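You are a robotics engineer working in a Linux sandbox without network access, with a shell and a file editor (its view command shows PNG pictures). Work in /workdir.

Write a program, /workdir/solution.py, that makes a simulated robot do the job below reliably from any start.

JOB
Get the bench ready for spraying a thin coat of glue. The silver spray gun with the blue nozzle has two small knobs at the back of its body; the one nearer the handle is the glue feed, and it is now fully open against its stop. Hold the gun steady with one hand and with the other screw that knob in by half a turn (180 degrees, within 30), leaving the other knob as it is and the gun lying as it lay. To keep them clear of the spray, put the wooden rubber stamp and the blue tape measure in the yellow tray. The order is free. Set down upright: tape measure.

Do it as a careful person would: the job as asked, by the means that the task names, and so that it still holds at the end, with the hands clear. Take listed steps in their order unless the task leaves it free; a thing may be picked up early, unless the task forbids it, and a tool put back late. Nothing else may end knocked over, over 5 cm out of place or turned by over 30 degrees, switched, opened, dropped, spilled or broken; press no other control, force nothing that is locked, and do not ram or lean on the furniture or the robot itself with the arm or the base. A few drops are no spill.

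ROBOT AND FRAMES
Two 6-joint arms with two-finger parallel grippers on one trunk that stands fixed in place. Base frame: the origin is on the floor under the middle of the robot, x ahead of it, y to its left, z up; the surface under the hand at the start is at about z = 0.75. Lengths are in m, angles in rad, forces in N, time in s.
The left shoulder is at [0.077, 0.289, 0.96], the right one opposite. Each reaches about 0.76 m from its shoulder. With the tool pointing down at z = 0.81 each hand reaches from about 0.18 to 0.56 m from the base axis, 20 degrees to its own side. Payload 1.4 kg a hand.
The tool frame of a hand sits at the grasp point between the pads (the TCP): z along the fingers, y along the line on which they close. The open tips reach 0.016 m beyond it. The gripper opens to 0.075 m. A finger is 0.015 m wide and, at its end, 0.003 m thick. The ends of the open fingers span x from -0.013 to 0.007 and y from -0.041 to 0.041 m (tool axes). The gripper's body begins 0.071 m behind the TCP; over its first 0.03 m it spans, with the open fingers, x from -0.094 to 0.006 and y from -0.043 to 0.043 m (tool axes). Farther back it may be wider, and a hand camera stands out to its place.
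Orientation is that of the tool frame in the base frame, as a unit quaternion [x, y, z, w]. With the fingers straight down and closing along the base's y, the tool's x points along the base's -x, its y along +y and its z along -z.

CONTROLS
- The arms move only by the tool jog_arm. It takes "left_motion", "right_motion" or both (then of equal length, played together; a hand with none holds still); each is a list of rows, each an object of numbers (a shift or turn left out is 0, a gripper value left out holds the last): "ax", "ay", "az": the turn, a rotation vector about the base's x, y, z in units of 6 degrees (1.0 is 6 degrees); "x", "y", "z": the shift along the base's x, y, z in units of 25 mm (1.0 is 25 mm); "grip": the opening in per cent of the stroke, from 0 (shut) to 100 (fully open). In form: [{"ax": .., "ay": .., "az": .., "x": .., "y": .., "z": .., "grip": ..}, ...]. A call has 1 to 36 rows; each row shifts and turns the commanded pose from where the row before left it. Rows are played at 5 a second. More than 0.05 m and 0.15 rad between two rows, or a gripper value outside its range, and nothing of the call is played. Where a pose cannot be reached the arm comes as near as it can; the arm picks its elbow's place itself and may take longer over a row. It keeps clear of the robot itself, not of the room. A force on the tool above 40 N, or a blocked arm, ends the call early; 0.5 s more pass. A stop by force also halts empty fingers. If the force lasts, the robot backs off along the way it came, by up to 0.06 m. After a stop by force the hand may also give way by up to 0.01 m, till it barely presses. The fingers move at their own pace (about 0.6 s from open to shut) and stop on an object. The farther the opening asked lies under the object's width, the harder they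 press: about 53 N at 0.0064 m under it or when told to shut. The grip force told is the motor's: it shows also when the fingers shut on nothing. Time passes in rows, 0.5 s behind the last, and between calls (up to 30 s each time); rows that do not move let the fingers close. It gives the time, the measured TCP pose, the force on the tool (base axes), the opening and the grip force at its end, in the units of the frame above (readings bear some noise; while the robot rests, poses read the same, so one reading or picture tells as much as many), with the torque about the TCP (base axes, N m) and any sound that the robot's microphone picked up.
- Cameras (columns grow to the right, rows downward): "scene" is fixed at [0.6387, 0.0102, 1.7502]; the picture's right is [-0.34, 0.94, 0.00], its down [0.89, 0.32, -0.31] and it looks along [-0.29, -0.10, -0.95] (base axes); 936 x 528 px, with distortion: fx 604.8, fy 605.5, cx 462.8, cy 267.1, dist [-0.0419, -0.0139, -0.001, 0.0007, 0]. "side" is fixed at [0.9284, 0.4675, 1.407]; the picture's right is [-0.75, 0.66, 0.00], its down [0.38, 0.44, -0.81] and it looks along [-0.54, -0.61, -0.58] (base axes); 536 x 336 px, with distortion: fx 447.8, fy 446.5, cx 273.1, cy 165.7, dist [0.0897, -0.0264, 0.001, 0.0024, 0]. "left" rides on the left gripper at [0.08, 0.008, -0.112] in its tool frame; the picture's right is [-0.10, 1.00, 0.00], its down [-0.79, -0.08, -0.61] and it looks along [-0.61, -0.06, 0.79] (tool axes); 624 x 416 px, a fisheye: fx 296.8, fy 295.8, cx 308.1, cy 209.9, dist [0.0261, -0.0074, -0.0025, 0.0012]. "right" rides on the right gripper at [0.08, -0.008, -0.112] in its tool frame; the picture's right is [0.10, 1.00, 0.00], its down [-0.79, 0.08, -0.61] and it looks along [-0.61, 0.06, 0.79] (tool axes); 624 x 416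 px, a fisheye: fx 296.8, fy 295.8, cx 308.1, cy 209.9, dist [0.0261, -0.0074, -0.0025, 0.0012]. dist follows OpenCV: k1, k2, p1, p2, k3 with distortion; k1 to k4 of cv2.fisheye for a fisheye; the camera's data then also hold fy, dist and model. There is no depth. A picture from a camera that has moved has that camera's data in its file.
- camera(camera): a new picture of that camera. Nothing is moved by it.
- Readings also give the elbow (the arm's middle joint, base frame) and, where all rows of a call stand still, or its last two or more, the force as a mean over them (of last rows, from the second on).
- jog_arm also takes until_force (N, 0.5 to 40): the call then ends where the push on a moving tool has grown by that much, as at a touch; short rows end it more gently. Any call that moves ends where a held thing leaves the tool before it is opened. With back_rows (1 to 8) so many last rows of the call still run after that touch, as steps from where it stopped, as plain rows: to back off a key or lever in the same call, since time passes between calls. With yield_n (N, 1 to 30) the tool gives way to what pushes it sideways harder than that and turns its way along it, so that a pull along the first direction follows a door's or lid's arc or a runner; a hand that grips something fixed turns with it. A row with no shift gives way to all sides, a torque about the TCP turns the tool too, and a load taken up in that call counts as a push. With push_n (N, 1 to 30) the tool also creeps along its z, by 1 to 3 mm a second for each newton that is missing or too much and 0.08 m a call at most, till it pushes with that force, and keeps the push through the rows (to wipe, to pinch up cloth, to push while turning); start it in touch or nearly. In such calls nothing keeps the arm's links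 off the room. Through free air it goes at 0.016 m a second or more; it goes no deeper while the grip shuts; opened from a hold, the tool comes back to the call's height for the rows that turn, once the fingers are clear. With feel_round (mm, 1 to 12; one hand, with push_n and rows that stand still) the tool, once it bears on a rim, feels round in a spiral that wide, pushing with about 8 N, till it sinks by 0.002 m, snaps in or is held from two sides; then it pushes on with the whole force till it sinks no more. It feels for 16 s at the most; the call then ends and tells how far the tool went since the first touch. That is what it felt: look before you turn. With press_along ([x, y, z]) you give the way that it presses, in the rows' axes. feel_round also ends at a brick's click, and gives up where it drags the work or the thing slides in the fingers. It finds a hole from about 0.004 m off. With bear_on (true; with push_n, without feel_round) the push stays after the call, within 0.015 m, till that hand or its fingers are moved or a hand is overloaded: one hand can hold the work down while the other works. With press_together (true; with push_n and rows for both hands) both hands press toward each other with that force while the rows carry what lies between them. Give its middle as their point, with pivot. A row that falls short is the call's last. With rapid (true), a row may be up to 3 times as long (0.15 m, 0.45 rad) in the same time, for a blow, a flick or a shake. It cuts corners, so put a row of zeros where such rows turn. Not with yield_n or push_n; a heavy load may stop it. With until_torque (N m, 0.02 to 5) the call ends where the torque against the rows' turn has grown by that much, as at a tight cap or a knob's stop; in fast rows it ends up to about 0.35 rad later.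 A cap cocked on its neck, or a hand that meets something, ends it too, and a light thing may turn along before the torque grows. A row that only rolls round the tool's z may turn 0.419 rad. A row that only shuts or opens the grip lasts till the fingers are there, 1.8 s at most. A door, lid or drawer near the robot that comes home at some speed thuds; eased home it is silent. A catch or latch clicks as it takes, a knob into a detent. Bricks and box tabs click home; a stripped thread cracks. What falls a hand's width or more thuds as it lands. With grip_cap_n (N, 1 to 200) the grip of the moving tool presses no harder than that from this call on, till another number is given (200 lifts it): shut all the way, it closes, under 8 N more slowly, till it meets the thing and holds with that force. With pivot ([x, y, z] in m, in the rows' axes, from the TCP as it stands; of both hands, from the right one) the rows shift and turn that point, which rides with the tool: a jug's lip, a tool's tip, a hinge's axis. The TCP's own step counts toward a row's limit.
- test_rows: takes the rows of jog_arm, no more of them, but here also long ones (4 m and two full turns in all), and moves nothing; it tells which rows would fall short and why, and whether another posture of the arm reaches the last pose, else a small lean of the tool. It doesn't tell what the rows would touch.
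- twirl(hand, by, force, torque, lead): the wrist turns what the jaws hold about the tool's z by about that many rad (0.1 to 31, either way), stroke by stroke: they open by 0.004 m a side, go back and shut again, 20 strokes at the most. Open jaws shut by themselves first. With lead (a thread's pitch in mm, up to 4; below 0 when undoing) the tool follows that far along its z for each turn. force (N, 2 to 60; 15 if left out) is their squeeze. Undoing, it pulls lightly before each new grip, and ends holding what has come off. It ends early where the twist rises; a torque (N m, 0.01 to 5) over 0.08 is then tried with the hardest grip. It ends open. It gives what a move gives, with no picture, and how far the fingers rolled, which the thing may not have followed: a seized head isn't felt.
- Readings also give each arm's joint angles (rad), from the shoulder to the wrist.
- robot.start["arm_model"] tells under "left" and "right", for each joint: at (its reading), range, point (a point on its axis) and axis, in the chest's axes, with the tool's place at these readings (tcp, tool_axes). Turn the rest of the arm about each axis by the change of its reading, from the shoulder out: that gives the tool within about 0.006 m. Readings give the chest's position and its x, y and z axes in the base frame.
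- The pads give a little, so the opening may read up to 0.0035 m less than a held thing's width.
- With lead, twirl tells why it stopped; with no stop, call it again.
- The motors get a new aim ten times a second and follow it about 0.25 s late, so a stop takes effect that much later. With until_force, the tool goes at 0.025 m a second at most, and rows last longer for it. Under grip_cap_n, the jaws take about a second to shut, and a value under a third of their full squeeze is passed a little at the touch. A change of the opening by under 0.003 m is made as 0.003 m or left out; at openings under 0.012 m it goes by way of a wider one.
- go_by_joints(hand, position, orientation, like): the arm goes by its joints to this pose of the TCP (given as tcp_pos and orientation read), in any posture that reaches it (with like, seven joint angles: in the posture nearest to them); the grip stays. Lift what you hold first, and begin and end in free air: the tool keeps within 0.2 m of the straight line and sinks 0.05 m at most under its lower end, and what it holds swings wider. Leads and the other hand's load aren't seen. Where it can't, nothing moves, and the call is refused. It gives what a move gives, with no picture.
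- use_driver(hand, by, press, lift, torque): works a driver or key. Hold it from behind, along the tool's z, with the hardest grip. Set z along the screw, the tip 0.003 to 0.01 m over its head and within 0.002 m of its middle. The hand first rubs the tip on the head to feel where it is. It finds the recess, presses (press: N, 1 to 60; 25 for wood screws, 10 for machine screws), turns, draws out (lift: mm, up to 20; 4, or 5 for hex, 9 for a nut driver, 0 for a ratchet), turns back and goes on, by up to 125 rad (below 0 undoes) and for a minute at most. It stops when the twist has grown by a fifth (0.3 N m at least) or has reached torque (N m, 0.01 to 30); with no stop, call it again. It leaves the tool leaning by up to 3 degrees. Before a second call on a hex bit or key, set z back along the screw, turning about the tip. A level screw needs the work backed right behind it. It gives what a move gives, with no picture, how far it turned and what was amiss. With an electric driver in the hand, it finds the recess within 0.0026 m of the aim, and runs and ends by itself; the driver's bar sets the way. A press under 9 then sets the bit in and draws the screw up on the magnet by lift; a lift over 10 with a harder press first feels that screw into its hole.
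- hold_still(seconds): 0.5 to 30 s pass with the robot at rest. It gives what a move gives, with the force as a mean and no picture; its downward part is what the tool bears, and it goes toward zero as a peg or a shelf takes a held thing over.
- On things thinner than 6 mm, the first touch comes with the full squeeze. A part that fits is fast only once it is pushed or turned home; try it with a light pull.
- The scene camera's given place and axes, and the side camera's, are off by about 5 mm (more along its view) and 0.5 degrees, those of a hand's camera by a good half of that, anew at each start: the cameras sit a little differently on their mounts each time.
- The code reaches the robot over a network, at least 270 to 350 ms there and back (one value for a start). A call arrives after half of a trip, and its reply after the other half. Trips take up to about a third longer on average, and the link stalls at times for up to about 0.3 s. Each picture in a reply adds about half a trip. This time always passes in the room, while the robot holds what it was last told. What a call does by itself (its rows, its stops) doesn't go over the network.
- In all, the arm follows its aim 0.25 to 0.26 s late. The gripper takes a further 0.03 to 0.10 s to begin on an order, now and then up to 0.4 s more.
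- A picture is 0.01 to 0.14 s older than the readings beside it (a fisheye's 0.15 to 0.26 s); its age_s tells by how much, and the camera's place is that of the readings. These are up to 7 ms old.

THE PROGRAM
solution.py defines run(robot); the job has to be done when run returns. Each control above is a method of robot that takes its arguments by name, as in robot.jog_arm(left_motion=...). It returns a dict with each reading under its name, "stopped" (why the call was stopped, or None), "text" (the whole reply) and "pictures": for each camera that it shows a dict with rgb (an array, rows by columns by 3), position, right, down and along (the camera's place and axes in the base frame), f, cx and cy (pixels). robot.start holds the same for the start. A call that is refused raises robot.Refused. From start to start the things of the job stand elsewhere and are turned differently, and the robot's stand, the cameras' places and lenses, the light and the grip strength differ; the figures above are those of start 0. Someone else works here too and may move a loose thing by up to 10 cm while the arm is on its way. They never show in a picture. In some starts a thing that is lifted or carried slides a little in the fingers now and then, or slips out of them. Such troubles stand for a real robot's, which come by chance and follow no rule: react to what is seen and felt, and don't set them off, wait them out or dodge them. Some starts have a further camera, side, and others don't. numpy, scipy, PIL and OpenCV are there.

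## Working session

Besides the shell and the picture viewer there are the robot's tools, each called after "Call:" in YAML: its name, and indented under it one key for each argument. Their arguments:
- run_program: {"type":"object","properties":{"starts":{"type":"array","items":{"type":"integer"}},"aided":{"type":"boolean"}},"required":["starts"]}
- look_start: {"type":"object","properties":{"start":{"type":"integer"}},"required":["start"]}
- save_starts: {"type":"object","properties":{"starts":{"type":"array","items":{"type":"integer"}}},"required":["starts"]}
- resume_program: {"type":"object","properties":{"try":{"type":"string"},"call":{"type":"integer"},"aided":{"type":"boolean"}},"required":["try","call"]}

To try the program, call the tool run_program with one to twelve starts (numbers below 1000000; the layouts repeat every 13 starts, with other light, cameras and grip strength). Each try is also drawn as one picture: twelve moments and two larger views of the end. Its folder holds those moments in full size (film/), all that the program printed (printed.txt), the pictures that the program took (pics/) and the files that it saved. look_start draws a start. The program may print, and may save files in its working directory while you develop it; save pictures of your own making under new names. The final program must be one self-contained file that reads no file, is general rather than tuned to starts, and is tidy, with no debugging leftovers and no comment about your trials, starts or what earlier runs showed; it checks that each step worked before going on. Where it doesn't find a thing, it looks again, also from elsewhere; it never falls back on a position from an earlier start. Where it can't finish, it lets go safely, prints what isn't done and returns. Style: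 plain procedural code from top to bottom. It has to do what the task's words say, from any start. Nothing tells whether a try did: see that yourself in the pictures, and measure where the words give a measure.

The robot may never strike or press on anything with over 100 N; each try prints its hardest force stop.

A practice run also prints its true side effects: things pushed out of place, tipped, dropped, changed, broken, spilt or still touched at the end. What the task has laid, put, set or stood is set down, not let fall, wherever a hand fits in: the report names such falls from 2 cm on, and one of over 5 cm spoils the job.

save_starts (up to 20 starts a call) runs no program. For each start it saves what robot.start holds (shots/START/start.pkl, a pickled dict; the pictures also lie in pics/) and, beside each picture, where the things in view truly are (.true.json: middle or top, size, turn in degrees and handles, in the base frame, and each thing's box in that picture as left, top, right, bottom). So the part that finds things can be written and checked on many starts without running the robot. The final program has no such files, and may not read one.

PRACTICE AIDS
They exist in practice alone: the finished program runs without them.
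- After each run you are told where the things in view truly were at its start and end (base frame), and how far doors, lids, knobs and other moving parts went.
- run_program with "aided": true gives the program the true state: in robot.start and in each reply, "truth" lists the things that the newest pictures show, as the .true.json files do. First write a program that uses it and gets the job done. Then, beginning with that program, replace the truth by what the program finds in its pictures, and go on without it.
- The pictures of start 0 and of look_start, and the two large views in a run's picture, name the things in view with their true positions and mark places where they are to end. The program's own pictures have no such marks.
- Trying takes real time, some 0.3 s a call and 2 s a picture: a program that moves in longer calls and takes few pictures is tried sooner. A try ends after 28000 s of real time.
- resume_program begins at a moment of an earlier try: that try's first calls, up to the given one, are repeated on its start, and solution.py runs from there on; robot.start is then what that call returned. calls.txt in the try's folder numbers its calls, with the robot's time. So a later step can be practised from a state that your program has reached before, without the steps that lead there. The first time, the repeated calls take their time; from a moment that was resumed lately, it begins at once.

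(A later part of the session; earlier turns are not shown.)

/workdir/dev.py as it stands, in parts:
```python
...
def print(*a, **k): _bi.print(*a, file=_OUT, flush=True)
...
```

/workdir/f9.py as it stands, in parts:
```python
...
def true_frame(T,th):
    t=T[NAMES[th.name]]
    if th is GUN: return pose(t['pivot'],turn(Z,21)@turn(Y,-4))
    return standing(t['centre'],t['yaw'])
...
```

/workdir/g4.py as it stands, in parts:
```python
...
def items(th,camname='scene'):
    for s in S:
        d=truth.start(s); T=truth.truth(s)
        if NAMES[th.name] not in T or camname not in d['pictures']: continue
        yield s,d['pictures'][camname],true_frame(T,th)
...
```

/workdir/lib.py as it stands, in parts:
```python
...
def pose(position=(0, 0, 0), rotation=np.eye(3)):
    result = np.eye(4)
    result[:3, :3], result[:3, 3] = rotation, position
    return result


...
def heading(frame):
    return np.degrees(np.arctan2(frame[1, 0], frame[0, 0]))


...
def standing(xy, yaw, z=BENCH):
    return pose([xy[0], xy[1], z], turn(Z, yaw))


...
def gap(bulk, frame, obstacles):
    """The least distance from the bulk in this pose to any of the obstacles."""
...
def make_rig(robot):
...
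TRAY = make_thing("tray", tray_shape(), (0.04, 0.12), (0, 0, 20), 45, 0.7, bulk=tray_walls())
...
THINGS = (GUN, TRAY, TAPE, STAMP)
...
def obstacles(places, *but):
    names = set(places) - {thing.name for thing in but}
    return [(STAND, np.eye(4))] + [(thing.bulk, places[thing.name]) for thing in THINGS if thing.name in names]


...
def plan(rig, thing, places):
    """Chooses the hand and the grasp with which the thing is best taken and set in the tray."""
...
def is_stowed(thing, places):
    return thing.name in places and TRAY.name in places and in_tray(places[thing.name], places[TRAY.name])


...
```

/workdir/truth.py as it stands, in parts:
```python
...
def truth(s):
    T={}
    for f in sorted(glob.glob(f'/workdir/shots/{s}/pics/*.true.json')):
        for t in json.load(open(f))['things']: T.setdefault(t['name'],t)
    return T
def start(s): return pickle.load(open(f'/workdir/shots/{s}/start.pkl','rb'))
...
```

```bash
cd /workdir; cat > p6.py <<'E'
import sys,truth,f9,numpy as np
import lib as L
from types import SimpleNamespace
np.set_printoptions(precision=0,suppress=True,linewidth=200)
seed,N=int(sys.argv[1]),int(sys.argv[2])
rng=np.random.default_rng(seed)
if seed==0:
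    for s in range(13):
        T=truth.truth(s); P={th.name:f9.true_frame(T,th) for th in L.THINGS}
        print(s,[ (t.name[:3],'%.0f'%(1000*L.gap(t.bulk,P[t.name],L.obstacles(P,t)[1:])),'%.0f'%(1000*L.gap(t.bulk,P[t.name],L.obstacles(P,t)[:1]))) for t in L.THINGS[1:]])
from collections import Counter
C=Counter()
for k in range(N):
    s=rng.integers(13); d=truth.start(s); T=truth.truth(s)
    rig=L.make_rig(SimpleNamespace(start=d))
    gun=f9.true_frame(T,L.GUN)
    while True:
        P={'spray gun':gun,'tray':L.standing((rng.uniform(.25,.39),rng.uniform(-.08,.17)),rng.uniform(0,360)),
           'tape measure':L.standing((rng.uniform(.36,.51),rng.uniform(-.06,.22)),rng.uniform(0,360)),
           'stamp':L.standing((rng.uniform(.25,.45),rng.uniform(-.26,.02)),rng.uniform(0,360))}
        if all(L.gap(t.bulk,P[t.name],L.obstacles(P,t)[1:])>.022 for t in L.THINGS[1:]) and L.gap(L.TRAY.bulk,P['tray'],L.obstacles(P)[:1])>.01 and not any(L.is_stowed(t,P) for t in L.THINGS[2:]): break
    P0=dict(P); res={}
    for turned in (0,180):
        rig.turned=turned
        for th in (L.TAPE,L.STAMP):
            if th.name in res: continue
            try: job=L.plan(rig,th,P)
            except L.Unfinished: continue
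            res[th.name]='.' if turned==0 else 'k'; P[th.name]=L.pose(np.r_[rng.normal(0,.008,2),0])@P['tray']@job.spot
    r=res.get('tape measure','F')+res.get('stamp','F'); C[r]+=1
    if r!='..': print(r,s,{k[:3]:(round(v[0,3]*1000),round(v[1,3]*1000),round(L.heading(v))) for k,v in P0.items()},flush=True)
print(C)
E
(timeout 560 python3 p6.py 0 250 > v/p6a.txt & timeout 560 python3 p6.py 1 250 > v/p6b.txt; wait); cat v/p6a.txt v/p6b.txt
```

```text
0 [('tra', '61', '91'), ('tap', '61', '235'), ('sta', '76', '149')]
1 [('tra', '66', '68'), ('tap', '71', '209'), ('sta', '65', '97')]
2 [('tra', '47', '10'), ('tap', '47', '241'), ('sta', '62', '181')]
3 [('tra', '57', '61'), ('tap', '56', '259'), ('sta', '127', '64')]
4 [('tra', '63', '45'), ('tap', '63', '302'), ('sta', '190', '181')]
5 [('tra', '41', '13'), ('tap', '70', '240'), ('sta', '41', '189')]
6 [('tra', '63', '1'), ('tap', '54', '236'), ('sta', '119', '78')]
7 [('tra', '50', '18'), ('tap', '95', '259'), ('sta', '50', '103')]
8 [('tra', '24', '52'), ('tap', '24', '218'), ('sta', '61', '97')]
9 [('tra', '47', '44'), ('tap', '87', '257'), ('sta', '47', '171')]
10 [('tra', '43', '77'), ('tap', '43', '231'), ('sta', '58', '246')]
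11 [('tra', '27', '32'), ('tap', '26', '220'), ('sta', '41', '54')]
12 [('tra', '70', '3'), ('tap', '70', '184'), ('sta', '94', '214')]
.k 3 {'spr': (537, -107, 21), 'tra': (389, -30, 29), 'tap': (451, 169, 179), 'sta': (428, -186, -141)}
Counter({'..': 249, '.k': 1})
k. 2 {'spr': (537, -107, 21), 'tra': (290, 165, 77), 'tap': (385, 1, 29), 'sta': (404, -54, 29)}
.k 9 {'spr': (537, -107, 21), 'tra': (389, 30, -173), 'tap': (411, 153, -3), 'sta': (384, -243, -81)}
Counter({'..': 248, 'k.': 1, '.k': 1})
```

```bash
cd /workdir; python3 - <<'E'
p='src/a_geom.py'; s=open(p).read()
if not s.startswith('"""'):
    s='''"""Gets the bench ready for spraying.

Puts the tape measure and the stamp in the tray, then holds the spray gun with the left hand and screws its
glue feed in by half a turn with the right. Things are found by fitting their shapes to the scene camera's
picture, and each grasp is steered by the hand's own camera.
"""
'''+s
    open(p,'w').write(s)
E
cat src/[a-z]_*.py > solution.py; cp solution.py solution_final.py; python3 -m pyflakes solution.py 2>&1 | head; python3 - <<'E'
import ast,re
src=open('/workdir/solution.py').read(); t=ast.parse(src)
names=[n.name for n in t.body if isinstance(n,(ast.FunctionDef,ast.ClassDef))]+[x.id for n in t.body if isinstance(n,ast.Assign) for tg in n.targets for x in ast.walk(tg) if isinstance(x,ast.Name)]
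print('unused:',[n for n in names if len(re.findall(r'\b'+n+r'\b',src))<2]); print('dups:',{n for n in names if names.count(n)>1})
print(len(src.splitlines()),'lines; long:',sum(len(l)>120 for l in src.splitlines()))
E
grep -n "open(\|pickle\|truth\|import \|print(" solution.py; grep -n -i "start [0-9]\|trial\|earlier\|debug" solution.py
```

```text
python3.13: No module named pyflakes
unused: ['run']
dups: set()
1376 lines; long: 0
7:from collections import defaultdict
8:from itertools import product
9:from types import SimpleNamespace
11:import cv2
12:import numpy as np
13:from scipy.ndimage import binary_fill_holes
14:from scipy.spatial import ConvexHull
15:from scipy.spatial.transform import Rotation
1057:            print(f"Looking again: {trouble}.")
1161:            print(f"Looking again: {trouble}.")
1268:    bend is how far the arm's readings stray from the truth over a full swing.
1348:            print(f"Looking again: {trouble}.")
1361:                print(f"The {hand} hand's camera does not show the fingers clearly; going by its given place.")
1369:        print(f"Stopping: {trouble}.")
1372:            print(f"Not done: the {thing.name} is not seen in the tray.")
1374:        print(f"Not done: the {TAPE.name} is not seen to stand upright.")
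1376:        print(f"Not done: the glue feed is screwed in by only {rig.turned:.0f} degrees.")
```

Call:
run_program:
  starts: [1001,1002,1003,1004,1005,1006,1007,1008,1009,1010,1011,1012]

```text
start 1001: the program ran to its end; ended at 359 s after 150 calls; force stops 0; side effects: none; picture: runs/032_start1001/film.png
truly, at the start (base frame, m): glue spray gun middle [0.618, -0.128, 0.771], turned 21.0 degrees; glue flow knob middle [0.527, -0.111, 0.765], turned to 360.0 degrees (shut 0.0, open 360.0); check stamp middle [0.349, -0.141, 0.789], turned -112.0 degrees; pad tray top [0.372, 0.037, 0.754], turned 174.0 degrees; tape measure middle [0.448, 0.185, 0.783], turned 161.0 degrees; heel pad tray middle [0.372, 0.037, 0.77], turned 174.0 degrees; spray width knob middle [0.527, -0.088, 0.765], turned to 180.0 degrees (shut 0.0, open 180.0); spray gun trigger middle [0.624, -0.126, 0.771], turned to -0.0 degrees (shut 0.0, open 16.0)
truly, at the end (base frame, m): glue spray gun middle [0.619, -0.131, 0.771], turned 22.0 degrees; glue flow knob middle [0.529, -0.115, 0.765], turned to 182.2 degrees (shut 0.0, open 360.0); check stamp middle [0.31, 0.033, 0.793], turned -97.0 degrees; pad tray top [0.372, 0.037, 0.754], turned 174.0 degrees; tape measure middle [0.373, 0.052, 0.787], turned 85.0 degrees; blue air hose middle [0.591, -0.648, 0.797]; blue crate lid middle [0.658, -0.495, 0.757], turned -90.0 degrees
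truly, parts that move: glue flow knob turns from 0 (shut) to 360 (open) degrees: 360 at the start, 182.2 to 360 on the way, 182.2 at the end; spray width knob turns from 0 (shut) to 180 (open) degrees: 180 at the start, 180 to 180 on the way, 180 at the end; spray gun trigger turns from 0 (shut) to 16 (open) degrees: -0 at the start, -0 to -0 on the way, -0 at the end

start 1002: the program ran to its end; ended at 342 s after 144 calls; force stops 0; side effects: none; picture: runs/032_start1002/film.png
truly, at the start (base frame, m): glue spray gun middle [0.618, -0.128, 0.771], turned 21.0 degrees; glue flow knob middle [0.527, -0.111, 0.765], turned to 360.0 degrees (shut 0.0, open 360.0); check stamp middle [0.304, -0.244, 0.789], turned -137.0 degrees; pad tray top [0.33, -0.047, 0.754], turned -101.0 degrees; tape measure middle [0.405, 0.149, 0.783], turned -94.0 degrees; heel pad tray middle [0.33, -0.047, 0.77], turned -101.0 degrees; spray width knob middle [0.527, -0.088, 0.765], turned to 180.0 degrees (shut 0.0, open 180.0); spray gun trigger middle [0.624, -0.126, 0.771], turned to -0.0 degrees (shut 0.0, open 16.0)
truly, at the end (base frame, m): glue spray gun middle [0.618, -0.13, 0.771], turned 22.0 degrees; glue flow knob middle [0.528, -0.114, 0.765], turned to 182.4 degrees (shut 0.0, open 360.0); check stamp middle [0.325, -0.089, 0.793], turned -102.0 degrees; pad tray top [0.33, -0.047, 0.754], turned -101.0 degrees; tape measure middle [0.336, -0.008, 0.787], turned -10.0 degrees; blue air hose middle [0.591, -0.649, 0.797]; blue crate lid middle [0.658, -0.495, 0.757], turned -90.0 degrees
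truly, parts that move: glue flow knob turns from 0 (shut) to 360 (open) degrees: 360 at the start, 182.4 to 360 on the way, 182.4 at the end; spray width knob turns from 0 (shut) to 180 (open) degrees: 180 at the start, 180 to 180 on the way, 180 at the end; spray gun trigger turns from 0 (shut) to 16 (open) degrees: -0 at the start, -0 to -0 on the way, -0 at the end

start 1003: the program ran to its end; ended at 360 s after 153 calls; force stops 0; side effects: none; picture: runs/032_start1003/film.png
truly, at the start (base frame, m): glue spray gun middle [0.618, -0.128, 0.771], turned 21.0 degrees; glue flow knob middle [0.527, -0.111, 0.765], turned to 360.0 degrees (shut 0.0, open 360.0); check stamp middle [0.39, -0.107, 0.789], turned -27.0 degrees; pad tray top [0.289, 0.061, 0.754], turned 114.0 degrees; tape measure middle [0.448, 0.083, 0.783], turned -122.0 degrees; heel pad tray middle [0.289, 0.061, 0.77], turned 114.0 degrees; spray width knob middle [0.527, -0.088, 0.765], turned to 180.0 degrees (shut 0.0, open 180.0); spray gun trigger middle [0.624, -0.126, 0.771], turned to -0.0 degrees (shut 0.0, open 16.0); crumpled film scrap middle [0.718, -0.259, 0.755]; medium foam insole middle [0.696, 0.176, 0.755], turned -179.0 degrees; medium foam insole middle [0.7, 0.179, 0.758], turned -180.0 degrees
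truly, at the end (base frame, m): glue spray gun middle [0.62, -0.13, 0.771], turned 21.0 degrees; glue flow knob middle [0.529, -0.114, 0.765], turned to 182.0 degrees (shut 0.0, open 360.0); check stamp middle [0.307, 0.017, 0.793], turned 40.0 degrees; pad tray top [0.289, 0.061, 0.754], turned 114.0 degrees; tape measure middle [0.272, 0.096, 0.787], turned 24.0 degrees; blue air hose middle [0.591, -0.649, 0.797]
truly, parts that move: glue flow knob turns from 0 (shut) to 360 (open) degrees: 360 at the start, 182 to 360 on the way, 182 at the end; spray width knob turns from 0 (shut) to 180 (open) degrees: 180 at the start, 180 to 180 on the way, 180 at the end; spray gun trigger turns from 0 (shut) to 16 (open) degrees: -0 at the start, -0 to -0 on the way, -0 at the end

start 1004: the program ran to its end; ended at 335 s after 146 calls; force stops 0; side effects: none; picture: runs/032_start1004/film.png
truly, at the start (base frame, m): glue spray gun middle [0.618, -0.128, 0.771], turned 21.0 degrees; glue flow knob middle [0.527, -0.111, 0.765], turned to 360.0 degrees (shut 0.0, open 360.0); check stamp middle [0.27, -0.102, 0.789], turned -1.0 degrees; pad tray top [0.314, 0.139, 0.754], turned -95.0 degrees; tape measure middle [0.457, 0.086, 0.783], turned -99.0 degrees; heel pad tray middle [0.314, 0.139, 0.77], turned -95.0 degrees; spray width knob middle [0.527, -0.088, 0.765], turned to 180.0 degrees (shut 0.0, open 180.0); blue air hose middle [0.591, -0.649, 0.797]
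truly, at the end (base frame, m): glue spray gun middle [0.62, -0.13, 0.771], turned 21.0 degrees; glue flow knob middle [0.529, -0.113, 0.765], turned to 182.3 degrees (shut 0.0, open 360.0); check stamp middle [0.296, 0.088, 0.793], turned -5.0 degrees; pad tray top [0.314, 0.139, 0.754], turned -95.0 degrees; tape measure middle [0.313, 0.169, 0.787], turned -5.0 degrees; heel pad tray middle [0.314, 0.139, 0.77], turned -95.0 degrees; blue air hose middle [0.591, -0.649, 0.797]; blue crate lid middle [0.658, -0.495, 0.757], turned -90.0 degrees
truly, parts that move: glue flow knob turns from 0 (shut) to 360 (open) degrees: 360 at the start, 182.3 to 360 on the way, 182.3 at the end; spray width knob turns from 0 (shut) to 180 (open) degrees: 180 at the start, 180 to 180 on the way, 180 at the end; spray gun trigger turns from 0 (shut) to 16 (open) degrees: -0 at the start, -0 to -0 on the way, -0 at the end

start 1005: the program ran to its end; ended at 352 s after 147 calls; force stops 0; side effects: none; picture: runs/032_start1005/film.png
truly, at the start (base frame, m): glue spray gun middle [0.668, -0.077, 0.771], turned 21.0 degrees; glue flow knob middle [0.577, -0.061, 0.765], turned to 360.0 degrees (shut 0.0, open 360.0); check stamp middle [0.39, -0.214, 0.789], turned 159.0 degrees; pad tray top [0.339, 0.103, 0.754], turned -24.0 degrees; tape measure middle [0.508, 0.202, 0.783], turned -60.0 degrees; heel pad tray middle [0.339, 0.103, 0.77], turned -24.0 degrees; blue air hose middle [0.641, -0.599, 0.797]; spray width knob middle [0.577, -0.038, 0.765], turned to 180.0 degrees (shut 0.0, open 180.0); blue crate lid middle [0.708, -0.445, 0.757], turned -90.0 degrees; medium foam insole middle [0.746, 0.226, 0.755], turned -179.0 degrees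; medium foam insole middle [0.75, 0.229, 0.758], turned -180.0 degrees; spray gun trigger middle [0.674, -0.076, 0.771], turned to -0.0 degrees (shut 0.0, open 16.0)
truly, at the end (base frame, m): glue spray gun middle [0.67, -0.08, 0.771], turned 21.0 degrees; glue flow knob middle [0.579, -0.063, 0.765], turned to 182.9 degrees (shut 0.0, open 360.0); check stamp middle [0.379, 0.094, 0.793], turned -129.0 degrees; pad tray top [0.339, 0.103, 0.754], turned -24.0 degrees; tape measure middle [0.31, 0.118, 0.787], turned -114.0 degrees; blue air hose middle [0.641, -0.598, 0.797]; heel pad tray middle [0.339, 0.103, 0.77], turned -24.0 degrees
truly, parts that move: glue flow knob turns from 0 (shut) to 360 (open) degrees: 360 at the start, 182.9 to 360 on the way, 182.9 at the end; spray width knob turns from 0 (shut) to 180 (open) degrees: 180 at the start, 180 to 180 on the way, 180 at the end; spray gun trigger turns from 0 (shut) to 16 (open) degrees: -0 at the start, -0 to -0 on the way, -0 at the end

start 1006: the program ran to its end; ended at 343 s after 146 calls; force stops 0; side effects: none; picture: runs/032_start1006/film.png
truly, at the start (base frame, m): glue spray gun middle [0.618, -0.078, 0.771], turned 21.0 degrees; glue flow knob middle [0.527, -0.061, 0.765], turned to 360.0 degrees (shut 0.0, open 360.0); check stamp middle [0.397, -0.08, 0.789], turned 10.0 degrees; pad tray top [0.266, 0.05, 0.754], turned 85.0 degrees; tape measure middle [0.449, 0.045, 0.783], turned -128.0 degrees; heel pad tray middle [0.266, 0.05, 0.77], turned 85.0 degrees; spray width knob middle [0.527, -0.038, 0.765], turned to 180.0 degrees (shut 0.0, open 180.0); spray gun trigger middle [0.624, -0.076, 0.771], turned to -0.0 degrees (shut 0.0, open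 16.0)
truly, at the end (base frame, m): glue spray gun middle [0.619, -0.079, 0.771], turned 21.0 degrees; glue flow knob middle [0.528, -0.063, 0.765], turned to 182.3 degrees (shut 0.0, open 360.0); check stamp middle [0.263, 0.006, 0.793], turned 26.0 degrees; pad tray top [0.266, 0.05, 0.754], turned 85.0 degrees; tape measure middle [0.268, 0.091, 0.787], turned -5.0 degrees; blue air hose middle [0.591, -0.599, 0.797]; blue crate lid middle [0.658, -0.445, 0.757], turned -90.0 degrees
truly, parts that move: glue flow knob turns from 0 (shut) to 360 (open) degrees: 360 at the start, 182.3 to 360 on the way, 182.3 at the end; spray width knob turns from 0 (shut) to 180 (open) degrees: 180 at the start, 180 to 180 on the way, 180 at the end; spray gun trigger turns from 0 (shut) to 16 (open) degrees: -0 at the start, -0 to -0 on the way, -0 at the end

start 1007: the program ran to its end; ended at 341 s after 139 calls; force stops 0; side effects: none; picture: runs/032_start1007/film.png
truly, at the start (base frame, m): glue spray gun middle [0.618, -0.128, 0.771], turned 21.0 degrees; glue flow knob middle [0.527, -0.111, 0.765], turned to 360.0 degrees (shut 0.0, open 360.0); check stamp middle [0.27, -0.099, 0.789], turned -93.0 degrees; pad tray top [0.295, 0.134, 0.754], turned -24.0 degrees; tape measure middle [0.441, -0.027, 0.783], turned 116.0 degrees; heel pad tray middle [0.295, 0.134, 0.77], turned -24.0 degrees; spray width knob middle [0.527, -0.088, 0.765], turned to 180.0 degrees (shut 0.0, open 180.0); spray gun trigger middle [0.624, -0.126, 0.771], turned to -0.0 degrees (shut 0.0, open 16.0); crumpled film scrap middle [0.718, -0.259, 0.755]
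truly, at the end (base frame, m): glue spray gun middle [0.618, -0.129, 0.771], turned 21.0 degrees; glue flow knob middle [0.528, -0.113, 0.765], turned to 182.5 degrees (shut 0.0, open 360.0); check stamp middle [0.245, 0.154, 0.793], turned -98.0 degrees; pad tray top [0.295, 0.134, 0.754], turned -24.0 degrees; tape measure middle [0.325, 0.13, 0.787], turned 67.0 degrees; heel pad tray middle [0.295, 0.134, 0.77], turned -24.0 degrees; blue air hose middle [0.59, -0.649, 0.797]
truly, parts that move: glue flow knob turns from 0 (shut) to 360 (open) degrees: 360 at the start, 182.5 to 360 on the way, 182.5 at the end; spray width knob turns from 0 (shut) to 180 (open) degrees: 180 at the start, 180 to 180 on the way, 180 at the end; spray gun trigger turns from 0 (shut) to 16 (open) degrees: -0 at the start, -0 to -0 on the way, -0 at the end

start 1008: the program ran to its end; ended at 420 s after 167 calls; force stops 0; side effects: none; picture: runs/032_start1008/film.png
truly, at the start (base frame, m): glue spray gun middle [0.618, -0.128, 0.771], turned 21.0 degrees; glue flow knob middle [0.527, -0.111, 0.765], turned to 360.0 degrees (shut 0.0, open 360.0); check stamp middle [0.307, -0.232, 0.789], turned -124.0 degrees; pad tray top [0.314, -0.051, 0.754], turned -145.0 degrees; tape measure middle [0.469, 0.133, 0.783], turned 50.0 degrees; heel pad tray middle [0.314, -0.051, 0.77], turned -145.0 degrees; spray width knob middle [0.527, -0.088, 0.765], turned to 180.0 degrees (shut 0.0, open 180.0); spray gun trigger middle [0.624, -0.126, 0.771], turned to -0.0 degrees (shut 0.0, open 16.0); crumpled film scrap middle [0.718, -0.259, 0.755]; blue crate lid middle [0.658, -0.495, 0.757], turned -90.0 degrees
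truly, at the end (base frame, m): glue spray gun middle [0.618, -0.13, 0.771], turned 22.0 degrees; glue flow knob middle [0.528, -0.114, 0.765], turned to 183.1 degrees (shut 0.0, open 360.0); check stamp middle [0.262, -0.084, 0.793], turned -68.0 degrees; pad tray top [0.305, -0.058, 0.754], turned -143.0 degrees; tape measure middle [0.326, -0.041, 0.787], turned -55.0 degrees; blue air hose middle [0.591, -0.649, 0.797]
truly, parts that move: glue flow knob turns from 0 (shut) to 360 (open) degrees: 360 at the start, 183 to 360 on the way, 183.1 at the end; spray width knob turns from 0 (shut) to 180 (open) degrees: 180 at the start, 180 to 180 on the way, 180 at the end; spray gun trigger turns from 0 (shut) to 16 (open) degrees: -0 at the start, -0 to -0 on the way, -0 at the end
Looking again: the tape measure is not in the fingers.

start 1009: the program ran to its end; ended at 344 s after 143 calls; force stops 0; side effects: none; picture: runs/032_start1009/film.png
truly, at the start (base frame, m): glue spray gun middle [0.618, -0.128, 0.771], turned 21.0 degrees; glue flow knob middle [0.527, -0.111, 0.765], turned to 360.0 degrees (shut 0.0, open 360.0); check stamp middle [0.306, -0.194, 0.789], turned 151.0 degrees; pad tray top [0.298, -0.006, 0.754], turned -91.0 degrees; tape measure middle [0.431, 0.041, 0.783], turned -22.0 degrees; heel pad tray middle [0.298, -0.006, 0.77], turned -91.0 degrees; spray width knob middle [0.527, -0.088, 0.765], turned to 180.0 degrees (shut 0.0, open 180.0); spray gun trigger middle [0.624, -0.126, 0.771], turned to -0.0 degrees (shut 0.0, open 16.0); medium foam insole middle [0.696, 0.176, 0.755], turned -179.0 degrees; medium foam insole middle [0.7, 0.179, 0.758], turned -180.0 degrees
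truly, at the end (base frame, m): glue spray gun middle [0.619, -0.128, 0.771], turned 21.0 degrees; glue flow knob middle [0.528, -0.112, 0.765], turned to 183.7 degrees (shut 0.0, open 360.0); check stamp middle [0.301, -0.057, 0.793], turned 178.0 degrees; pad tray top [0.298, -0.006, 0.754], turned -91.0 degrees; tape measure middle [0.297, 0.025, 0.787], turned -2.0 degrees; blue air hose middle [0.591, -0.649, 0.797]
truly, parts that move: glue flow knob turns from 0 (shut) to 360 (open) degrees: 360 at the start, 183.7 to 360 on the way, 183.7 at the end; spray width knob turns from 0 (shut) to 180 (open) degrees: 180 at the start, 180 to 180 on the way, 180 at the end; spray gun trigger turns from 0 (shut) to 16 (open) degrees: -0 at the start, -0 to -0 on the way, -0 at the end

start 1010: the program ran to its end; ended at 347 s after 141 calls; force stops 0; side effects: none; picture: runs/032_start1010/film.png
truly, at the start (base frame, m): glue spray gun middle [0.618, -0.128, 0.771], turned 21.0 degrees; glue flow knob middle [0.527, -0.111, 0.765], turned to 360.0 degrees (shut 0.0, open 360.0); check stamp middle [0.38, -0.139, 0.789], turned 156.0 degrees; pad tray top [0.327, 0.0, 0.754], turned -172.0 degrees; tape measure middle [0.461, 0.196, 0.783], turned -114.0 degrees; heel pad tray middle [0.327, 0.0, 0.77], turned -172.0 degrees; spray width knob middle [0.527, -0.088, 0.765], turned to 180.0 degrees (shut 0.0, open 180.0); spray gun trigger middle [0.624, -0.126, 0.771], turned to -0.0 degrees (shut 0.0, open 16.0); medium foam insole middle [0.696, 0.176, 0.755], turned -179.0 degrees; medium foam insole middle [0.7, 0.179, 0.758], turned -180.0 degrees
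truly, at the end (base frame, m): glue spray gun middle [0.618, -0.129, 0.771], turned 22.0 degrees; glue flow knob middle [0.527, -0.114, 0.765], turned to 184.3 degrees (shut 0.0, open 360.0); check stamp middle [0.276, -0.008, 0.793], turned 115.0 degrees; pad tray top [0.327, 0.0, 0.754], turned -172.0 degrees; tape measure middle [0.355, 0.007, 0.787], turned 97.0 degrees; blue air hose middle [0.591, -0.649, 0.797]
truly, parts that move: glue flow knob turns from 0 (shut) to 360 (open) degrees: 360 at the start, 184.3 to 360 on the way, 184.3 at the end; spray width knob turns from 0 (shut) to 180 (open) degrees: 180 at the start, 180 to 180 on the way, 180 at the end; spray gun trigger turns from 0 (shut) to 16 (open) degrees: -0 at the start, -0 to -0 on the way, -0 at the end

start 1011: the program ran to its end; ended at 364 s after 148 calls; force stops 0; side effects: none; picture: runs/032_start1011/film.png
truly, at the start (base frame, m): glue spray gun middle [0.618, -0.127, 0.771], turned 21.0 degrees; glue flow knob middle [0.527, -0.111, 0.765], turned to 360.0 degrees (shut 0.0, open 360.0); check stamp middle [0.442, -0.127, 0.789], turned -76.0 degrees; pad tray top [0.336, 0.145, 0.754], turned -99.0 degrees; tape measure middle [0.442, -0.016, 0.783], turned -174.0 degrees; heel pad tray middle [0.336, 0.145, 0.77], turned -99.0 degrees; spray width knob middle [0.527, -0.088, 0.765], turned to 180.0 degrees (shut 0.0, open 180.0); spray gun trigger middle [0.624, -0.126, 0.771], turned to -0.0 degrees (shut 0.0, open 16.0); crumpled film scrap middle [0.718, -0.259, 0.755]; medium foam insole middle [0.696, 0.176, 0.755], turned -179.0 degrees
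truly, at the end (base frame, m): glue spray gun middle [0.619, -0.129, 0.771], turned 21.0 degrees; glue flow knob middle [0.528, -0.113, 0.765], turned to 181.7 degrees (shut 0.0, open 360.0); check stamp middle [0.347, 0.203, 0.793], turned -23.0 degrees; pad tray top [0.336, 0.145, 0.754], turned -99.0 degrees; tape measure middle [0.33, 0.106, 0.787], turned -99.0 degrees; heel pad tray middle [0.336, 0.145, 0.77], turned -99.0 degrees; blue air hose middle [0.591, -0.649, 0.797]
truly, parts that move: glue flow knob turns from 0 (shut) to 360 (open) degrees: 360 at the start, 181.7 to 360 on the way, 181.7 at the end; spray width knob turns from 0 (shut) to 180 (open) degrees: 180 at the start, 180 to 180 on the way, 180 at the end; spray gun trigger turns from 0 (shut) to 16 (open) degrees: -0 at the start, -0 to -0 on the way, -0 at the end

start 1012: the program ran to its end; ended at 373 s after 161 calls; force stops 0; side effects: none; picture: runs/032_start1012/film.png
truly, at the start (base frame, m): glue spray gun middle [0.618, -0.128, 0.771], turned 21.0 degrees; glue flow knob middle [0.527, -0.111, 0.765], turned to 360.0 degrees (shut 0.0, open 360.0); check stamp middle [0.263, -0.006, 0.789], turned -21.0 degrees; pad tray top [0.294, 0.151, 0.754], turned 79.0 degrees; tape measure middle [0.431, 0.155, 0.783], turned -47.0 degrees; heel pad tray middle [0.294, 0.151, 0.77], turned 79.0 degrees; spray width knob middle [0.527, -0.088, 0.765], turned to 180.0 degrees (shut 0.0, open 180.0); blue air hose middle [0.591, -0.649, 0.797]; medium foam insole middle [0.696, 0.176, 0.755], turned -179.0 degrees; blue crate lid middle [0.658, -0.495, 0.757], turned -90.0 degrees; medium foam insole middle [0.7, 0.179, 0.758], turned -180.0 degrees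; spray gun trigger middle [0.624, -0.126, 0.771], turned to -0.0 degrees (shut 0.0, open 16.0)
truly, at the end (base frame, m): glue spray gun middle [0.619, -0.13, 0.771], turned 21.0 degrees; glue flow knob middle [0.528, -0.114, 0.765], turned to 182.2 degrees (shut 0.0, open 360.0); check stamp middle [0.284, 0.112, 0.793], turned 21.0 degrees; pad tray top [0.294, 0.151, 0.754], turned 79.0 degrees; tape measure middle [0.3, 0.189, 0.787], turned -11.0 degrees; heel pad tray middle [0.294, 0.151, 0.77], turned 79.0 degrees; blue air hose middle [0.591, -0.649, 0.797]
truly, parts that move: glue flow knob turns from 0 (shut) to 360 (open) degrees: 360 at the start, 182.2 to 360 on the way, 182.2 at the end; spray width knob turns from 0 (shut) to 180 (open) degrees: 180 at the start, 180 to 180 on the way, 180 at the end; spray gun trigger turns from 0 (shut) to 16 (open) degrees: -0 at the start, -0 to -0 on the way, -0 at the end
```

View /workdir/runs/032_start1008/film.png

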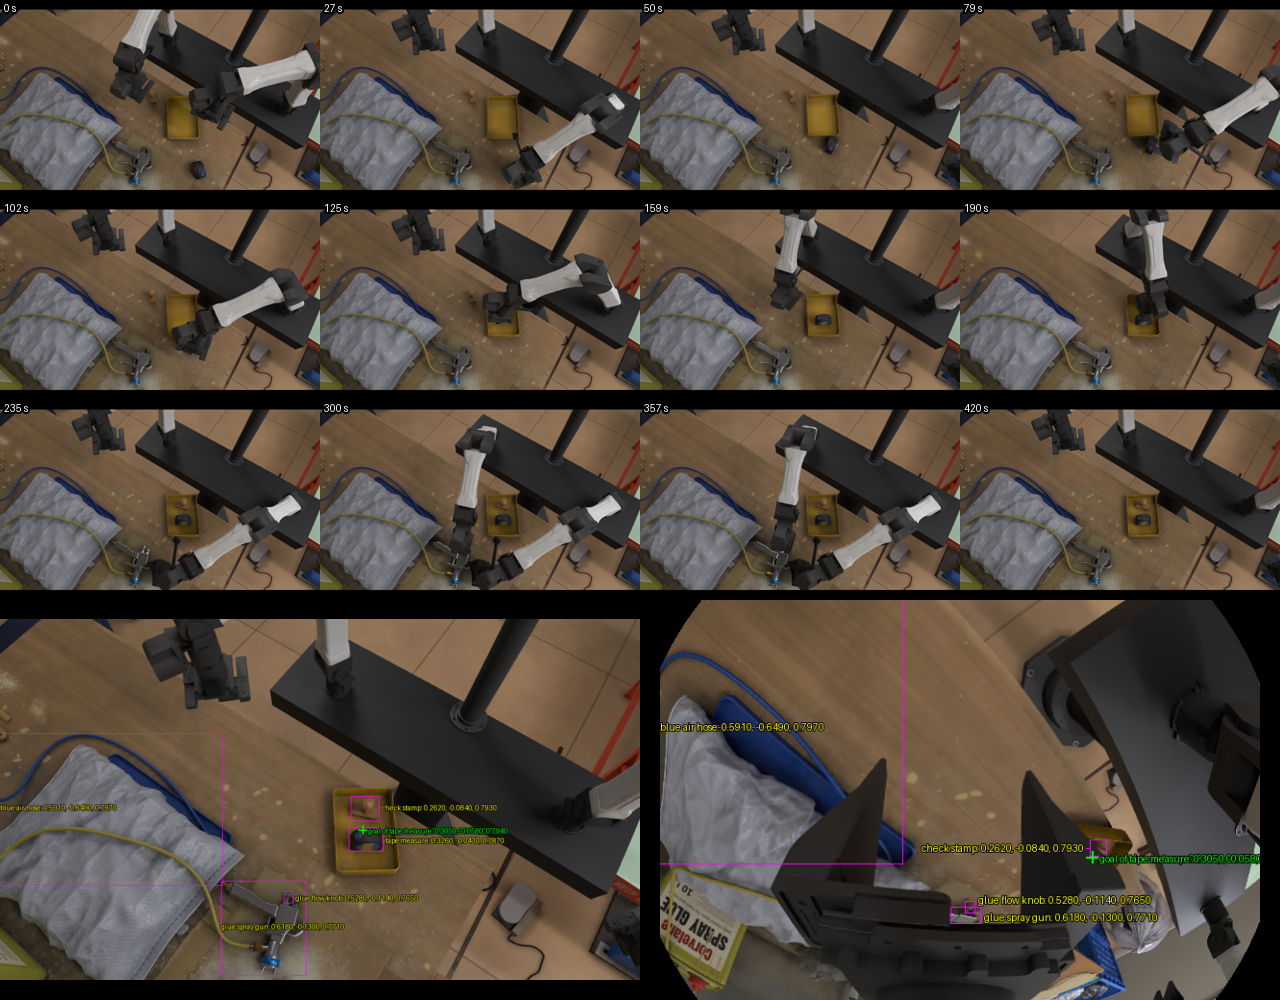

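View /workdir/runs/032_start1011/film.png

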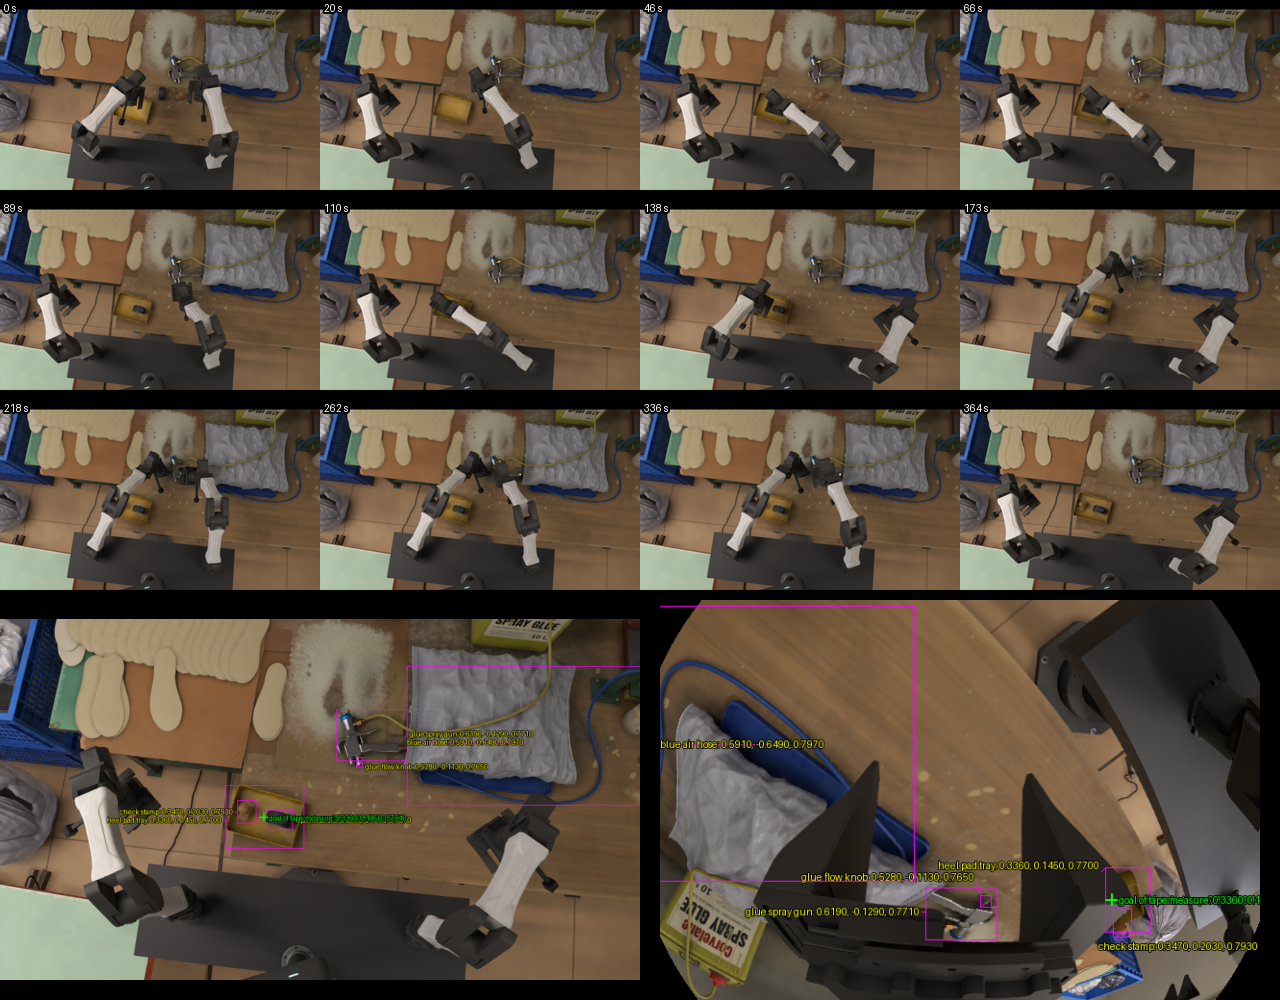

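```bash
cd /workdir; cmp solution.py runs/032_start1012/solution.py && echo same; for d in runs/032_*; do echo $d $(cat $d/printed.txt | tr '\n' ' '); done; ls runs/032_start1008/pics | head -30
```

```text
same
runs/032_start1001
runs/032_start1002
runs/032_start1003
runs/032_start1004
runs/032_start1005
runs/032_start1006
runs/032_start1007
runs/032_start1008 Looking again: the tape measure is not in the fingers.
runs/032_start1009
runs/032_start1010
runs/032_start1011
runs/032_start1012
000_left.json
000_left.png
000_right.json
000_right.png
000_scene.json
000_scene.png
000_side.json
000_side.png
002_left.json
002_left.png
005_right.json
005_right.png
006_scene.json
006_scene.png
009_left.json
009_left.png
011_left.json
011_left.png
014_left.json
014_left.png
021_left.json
021_left.png
027_scene.json
027_scene.png
030_left.json
030_left.png
035_left.json
035_left.png
038_scene.json
038_scene.png
```

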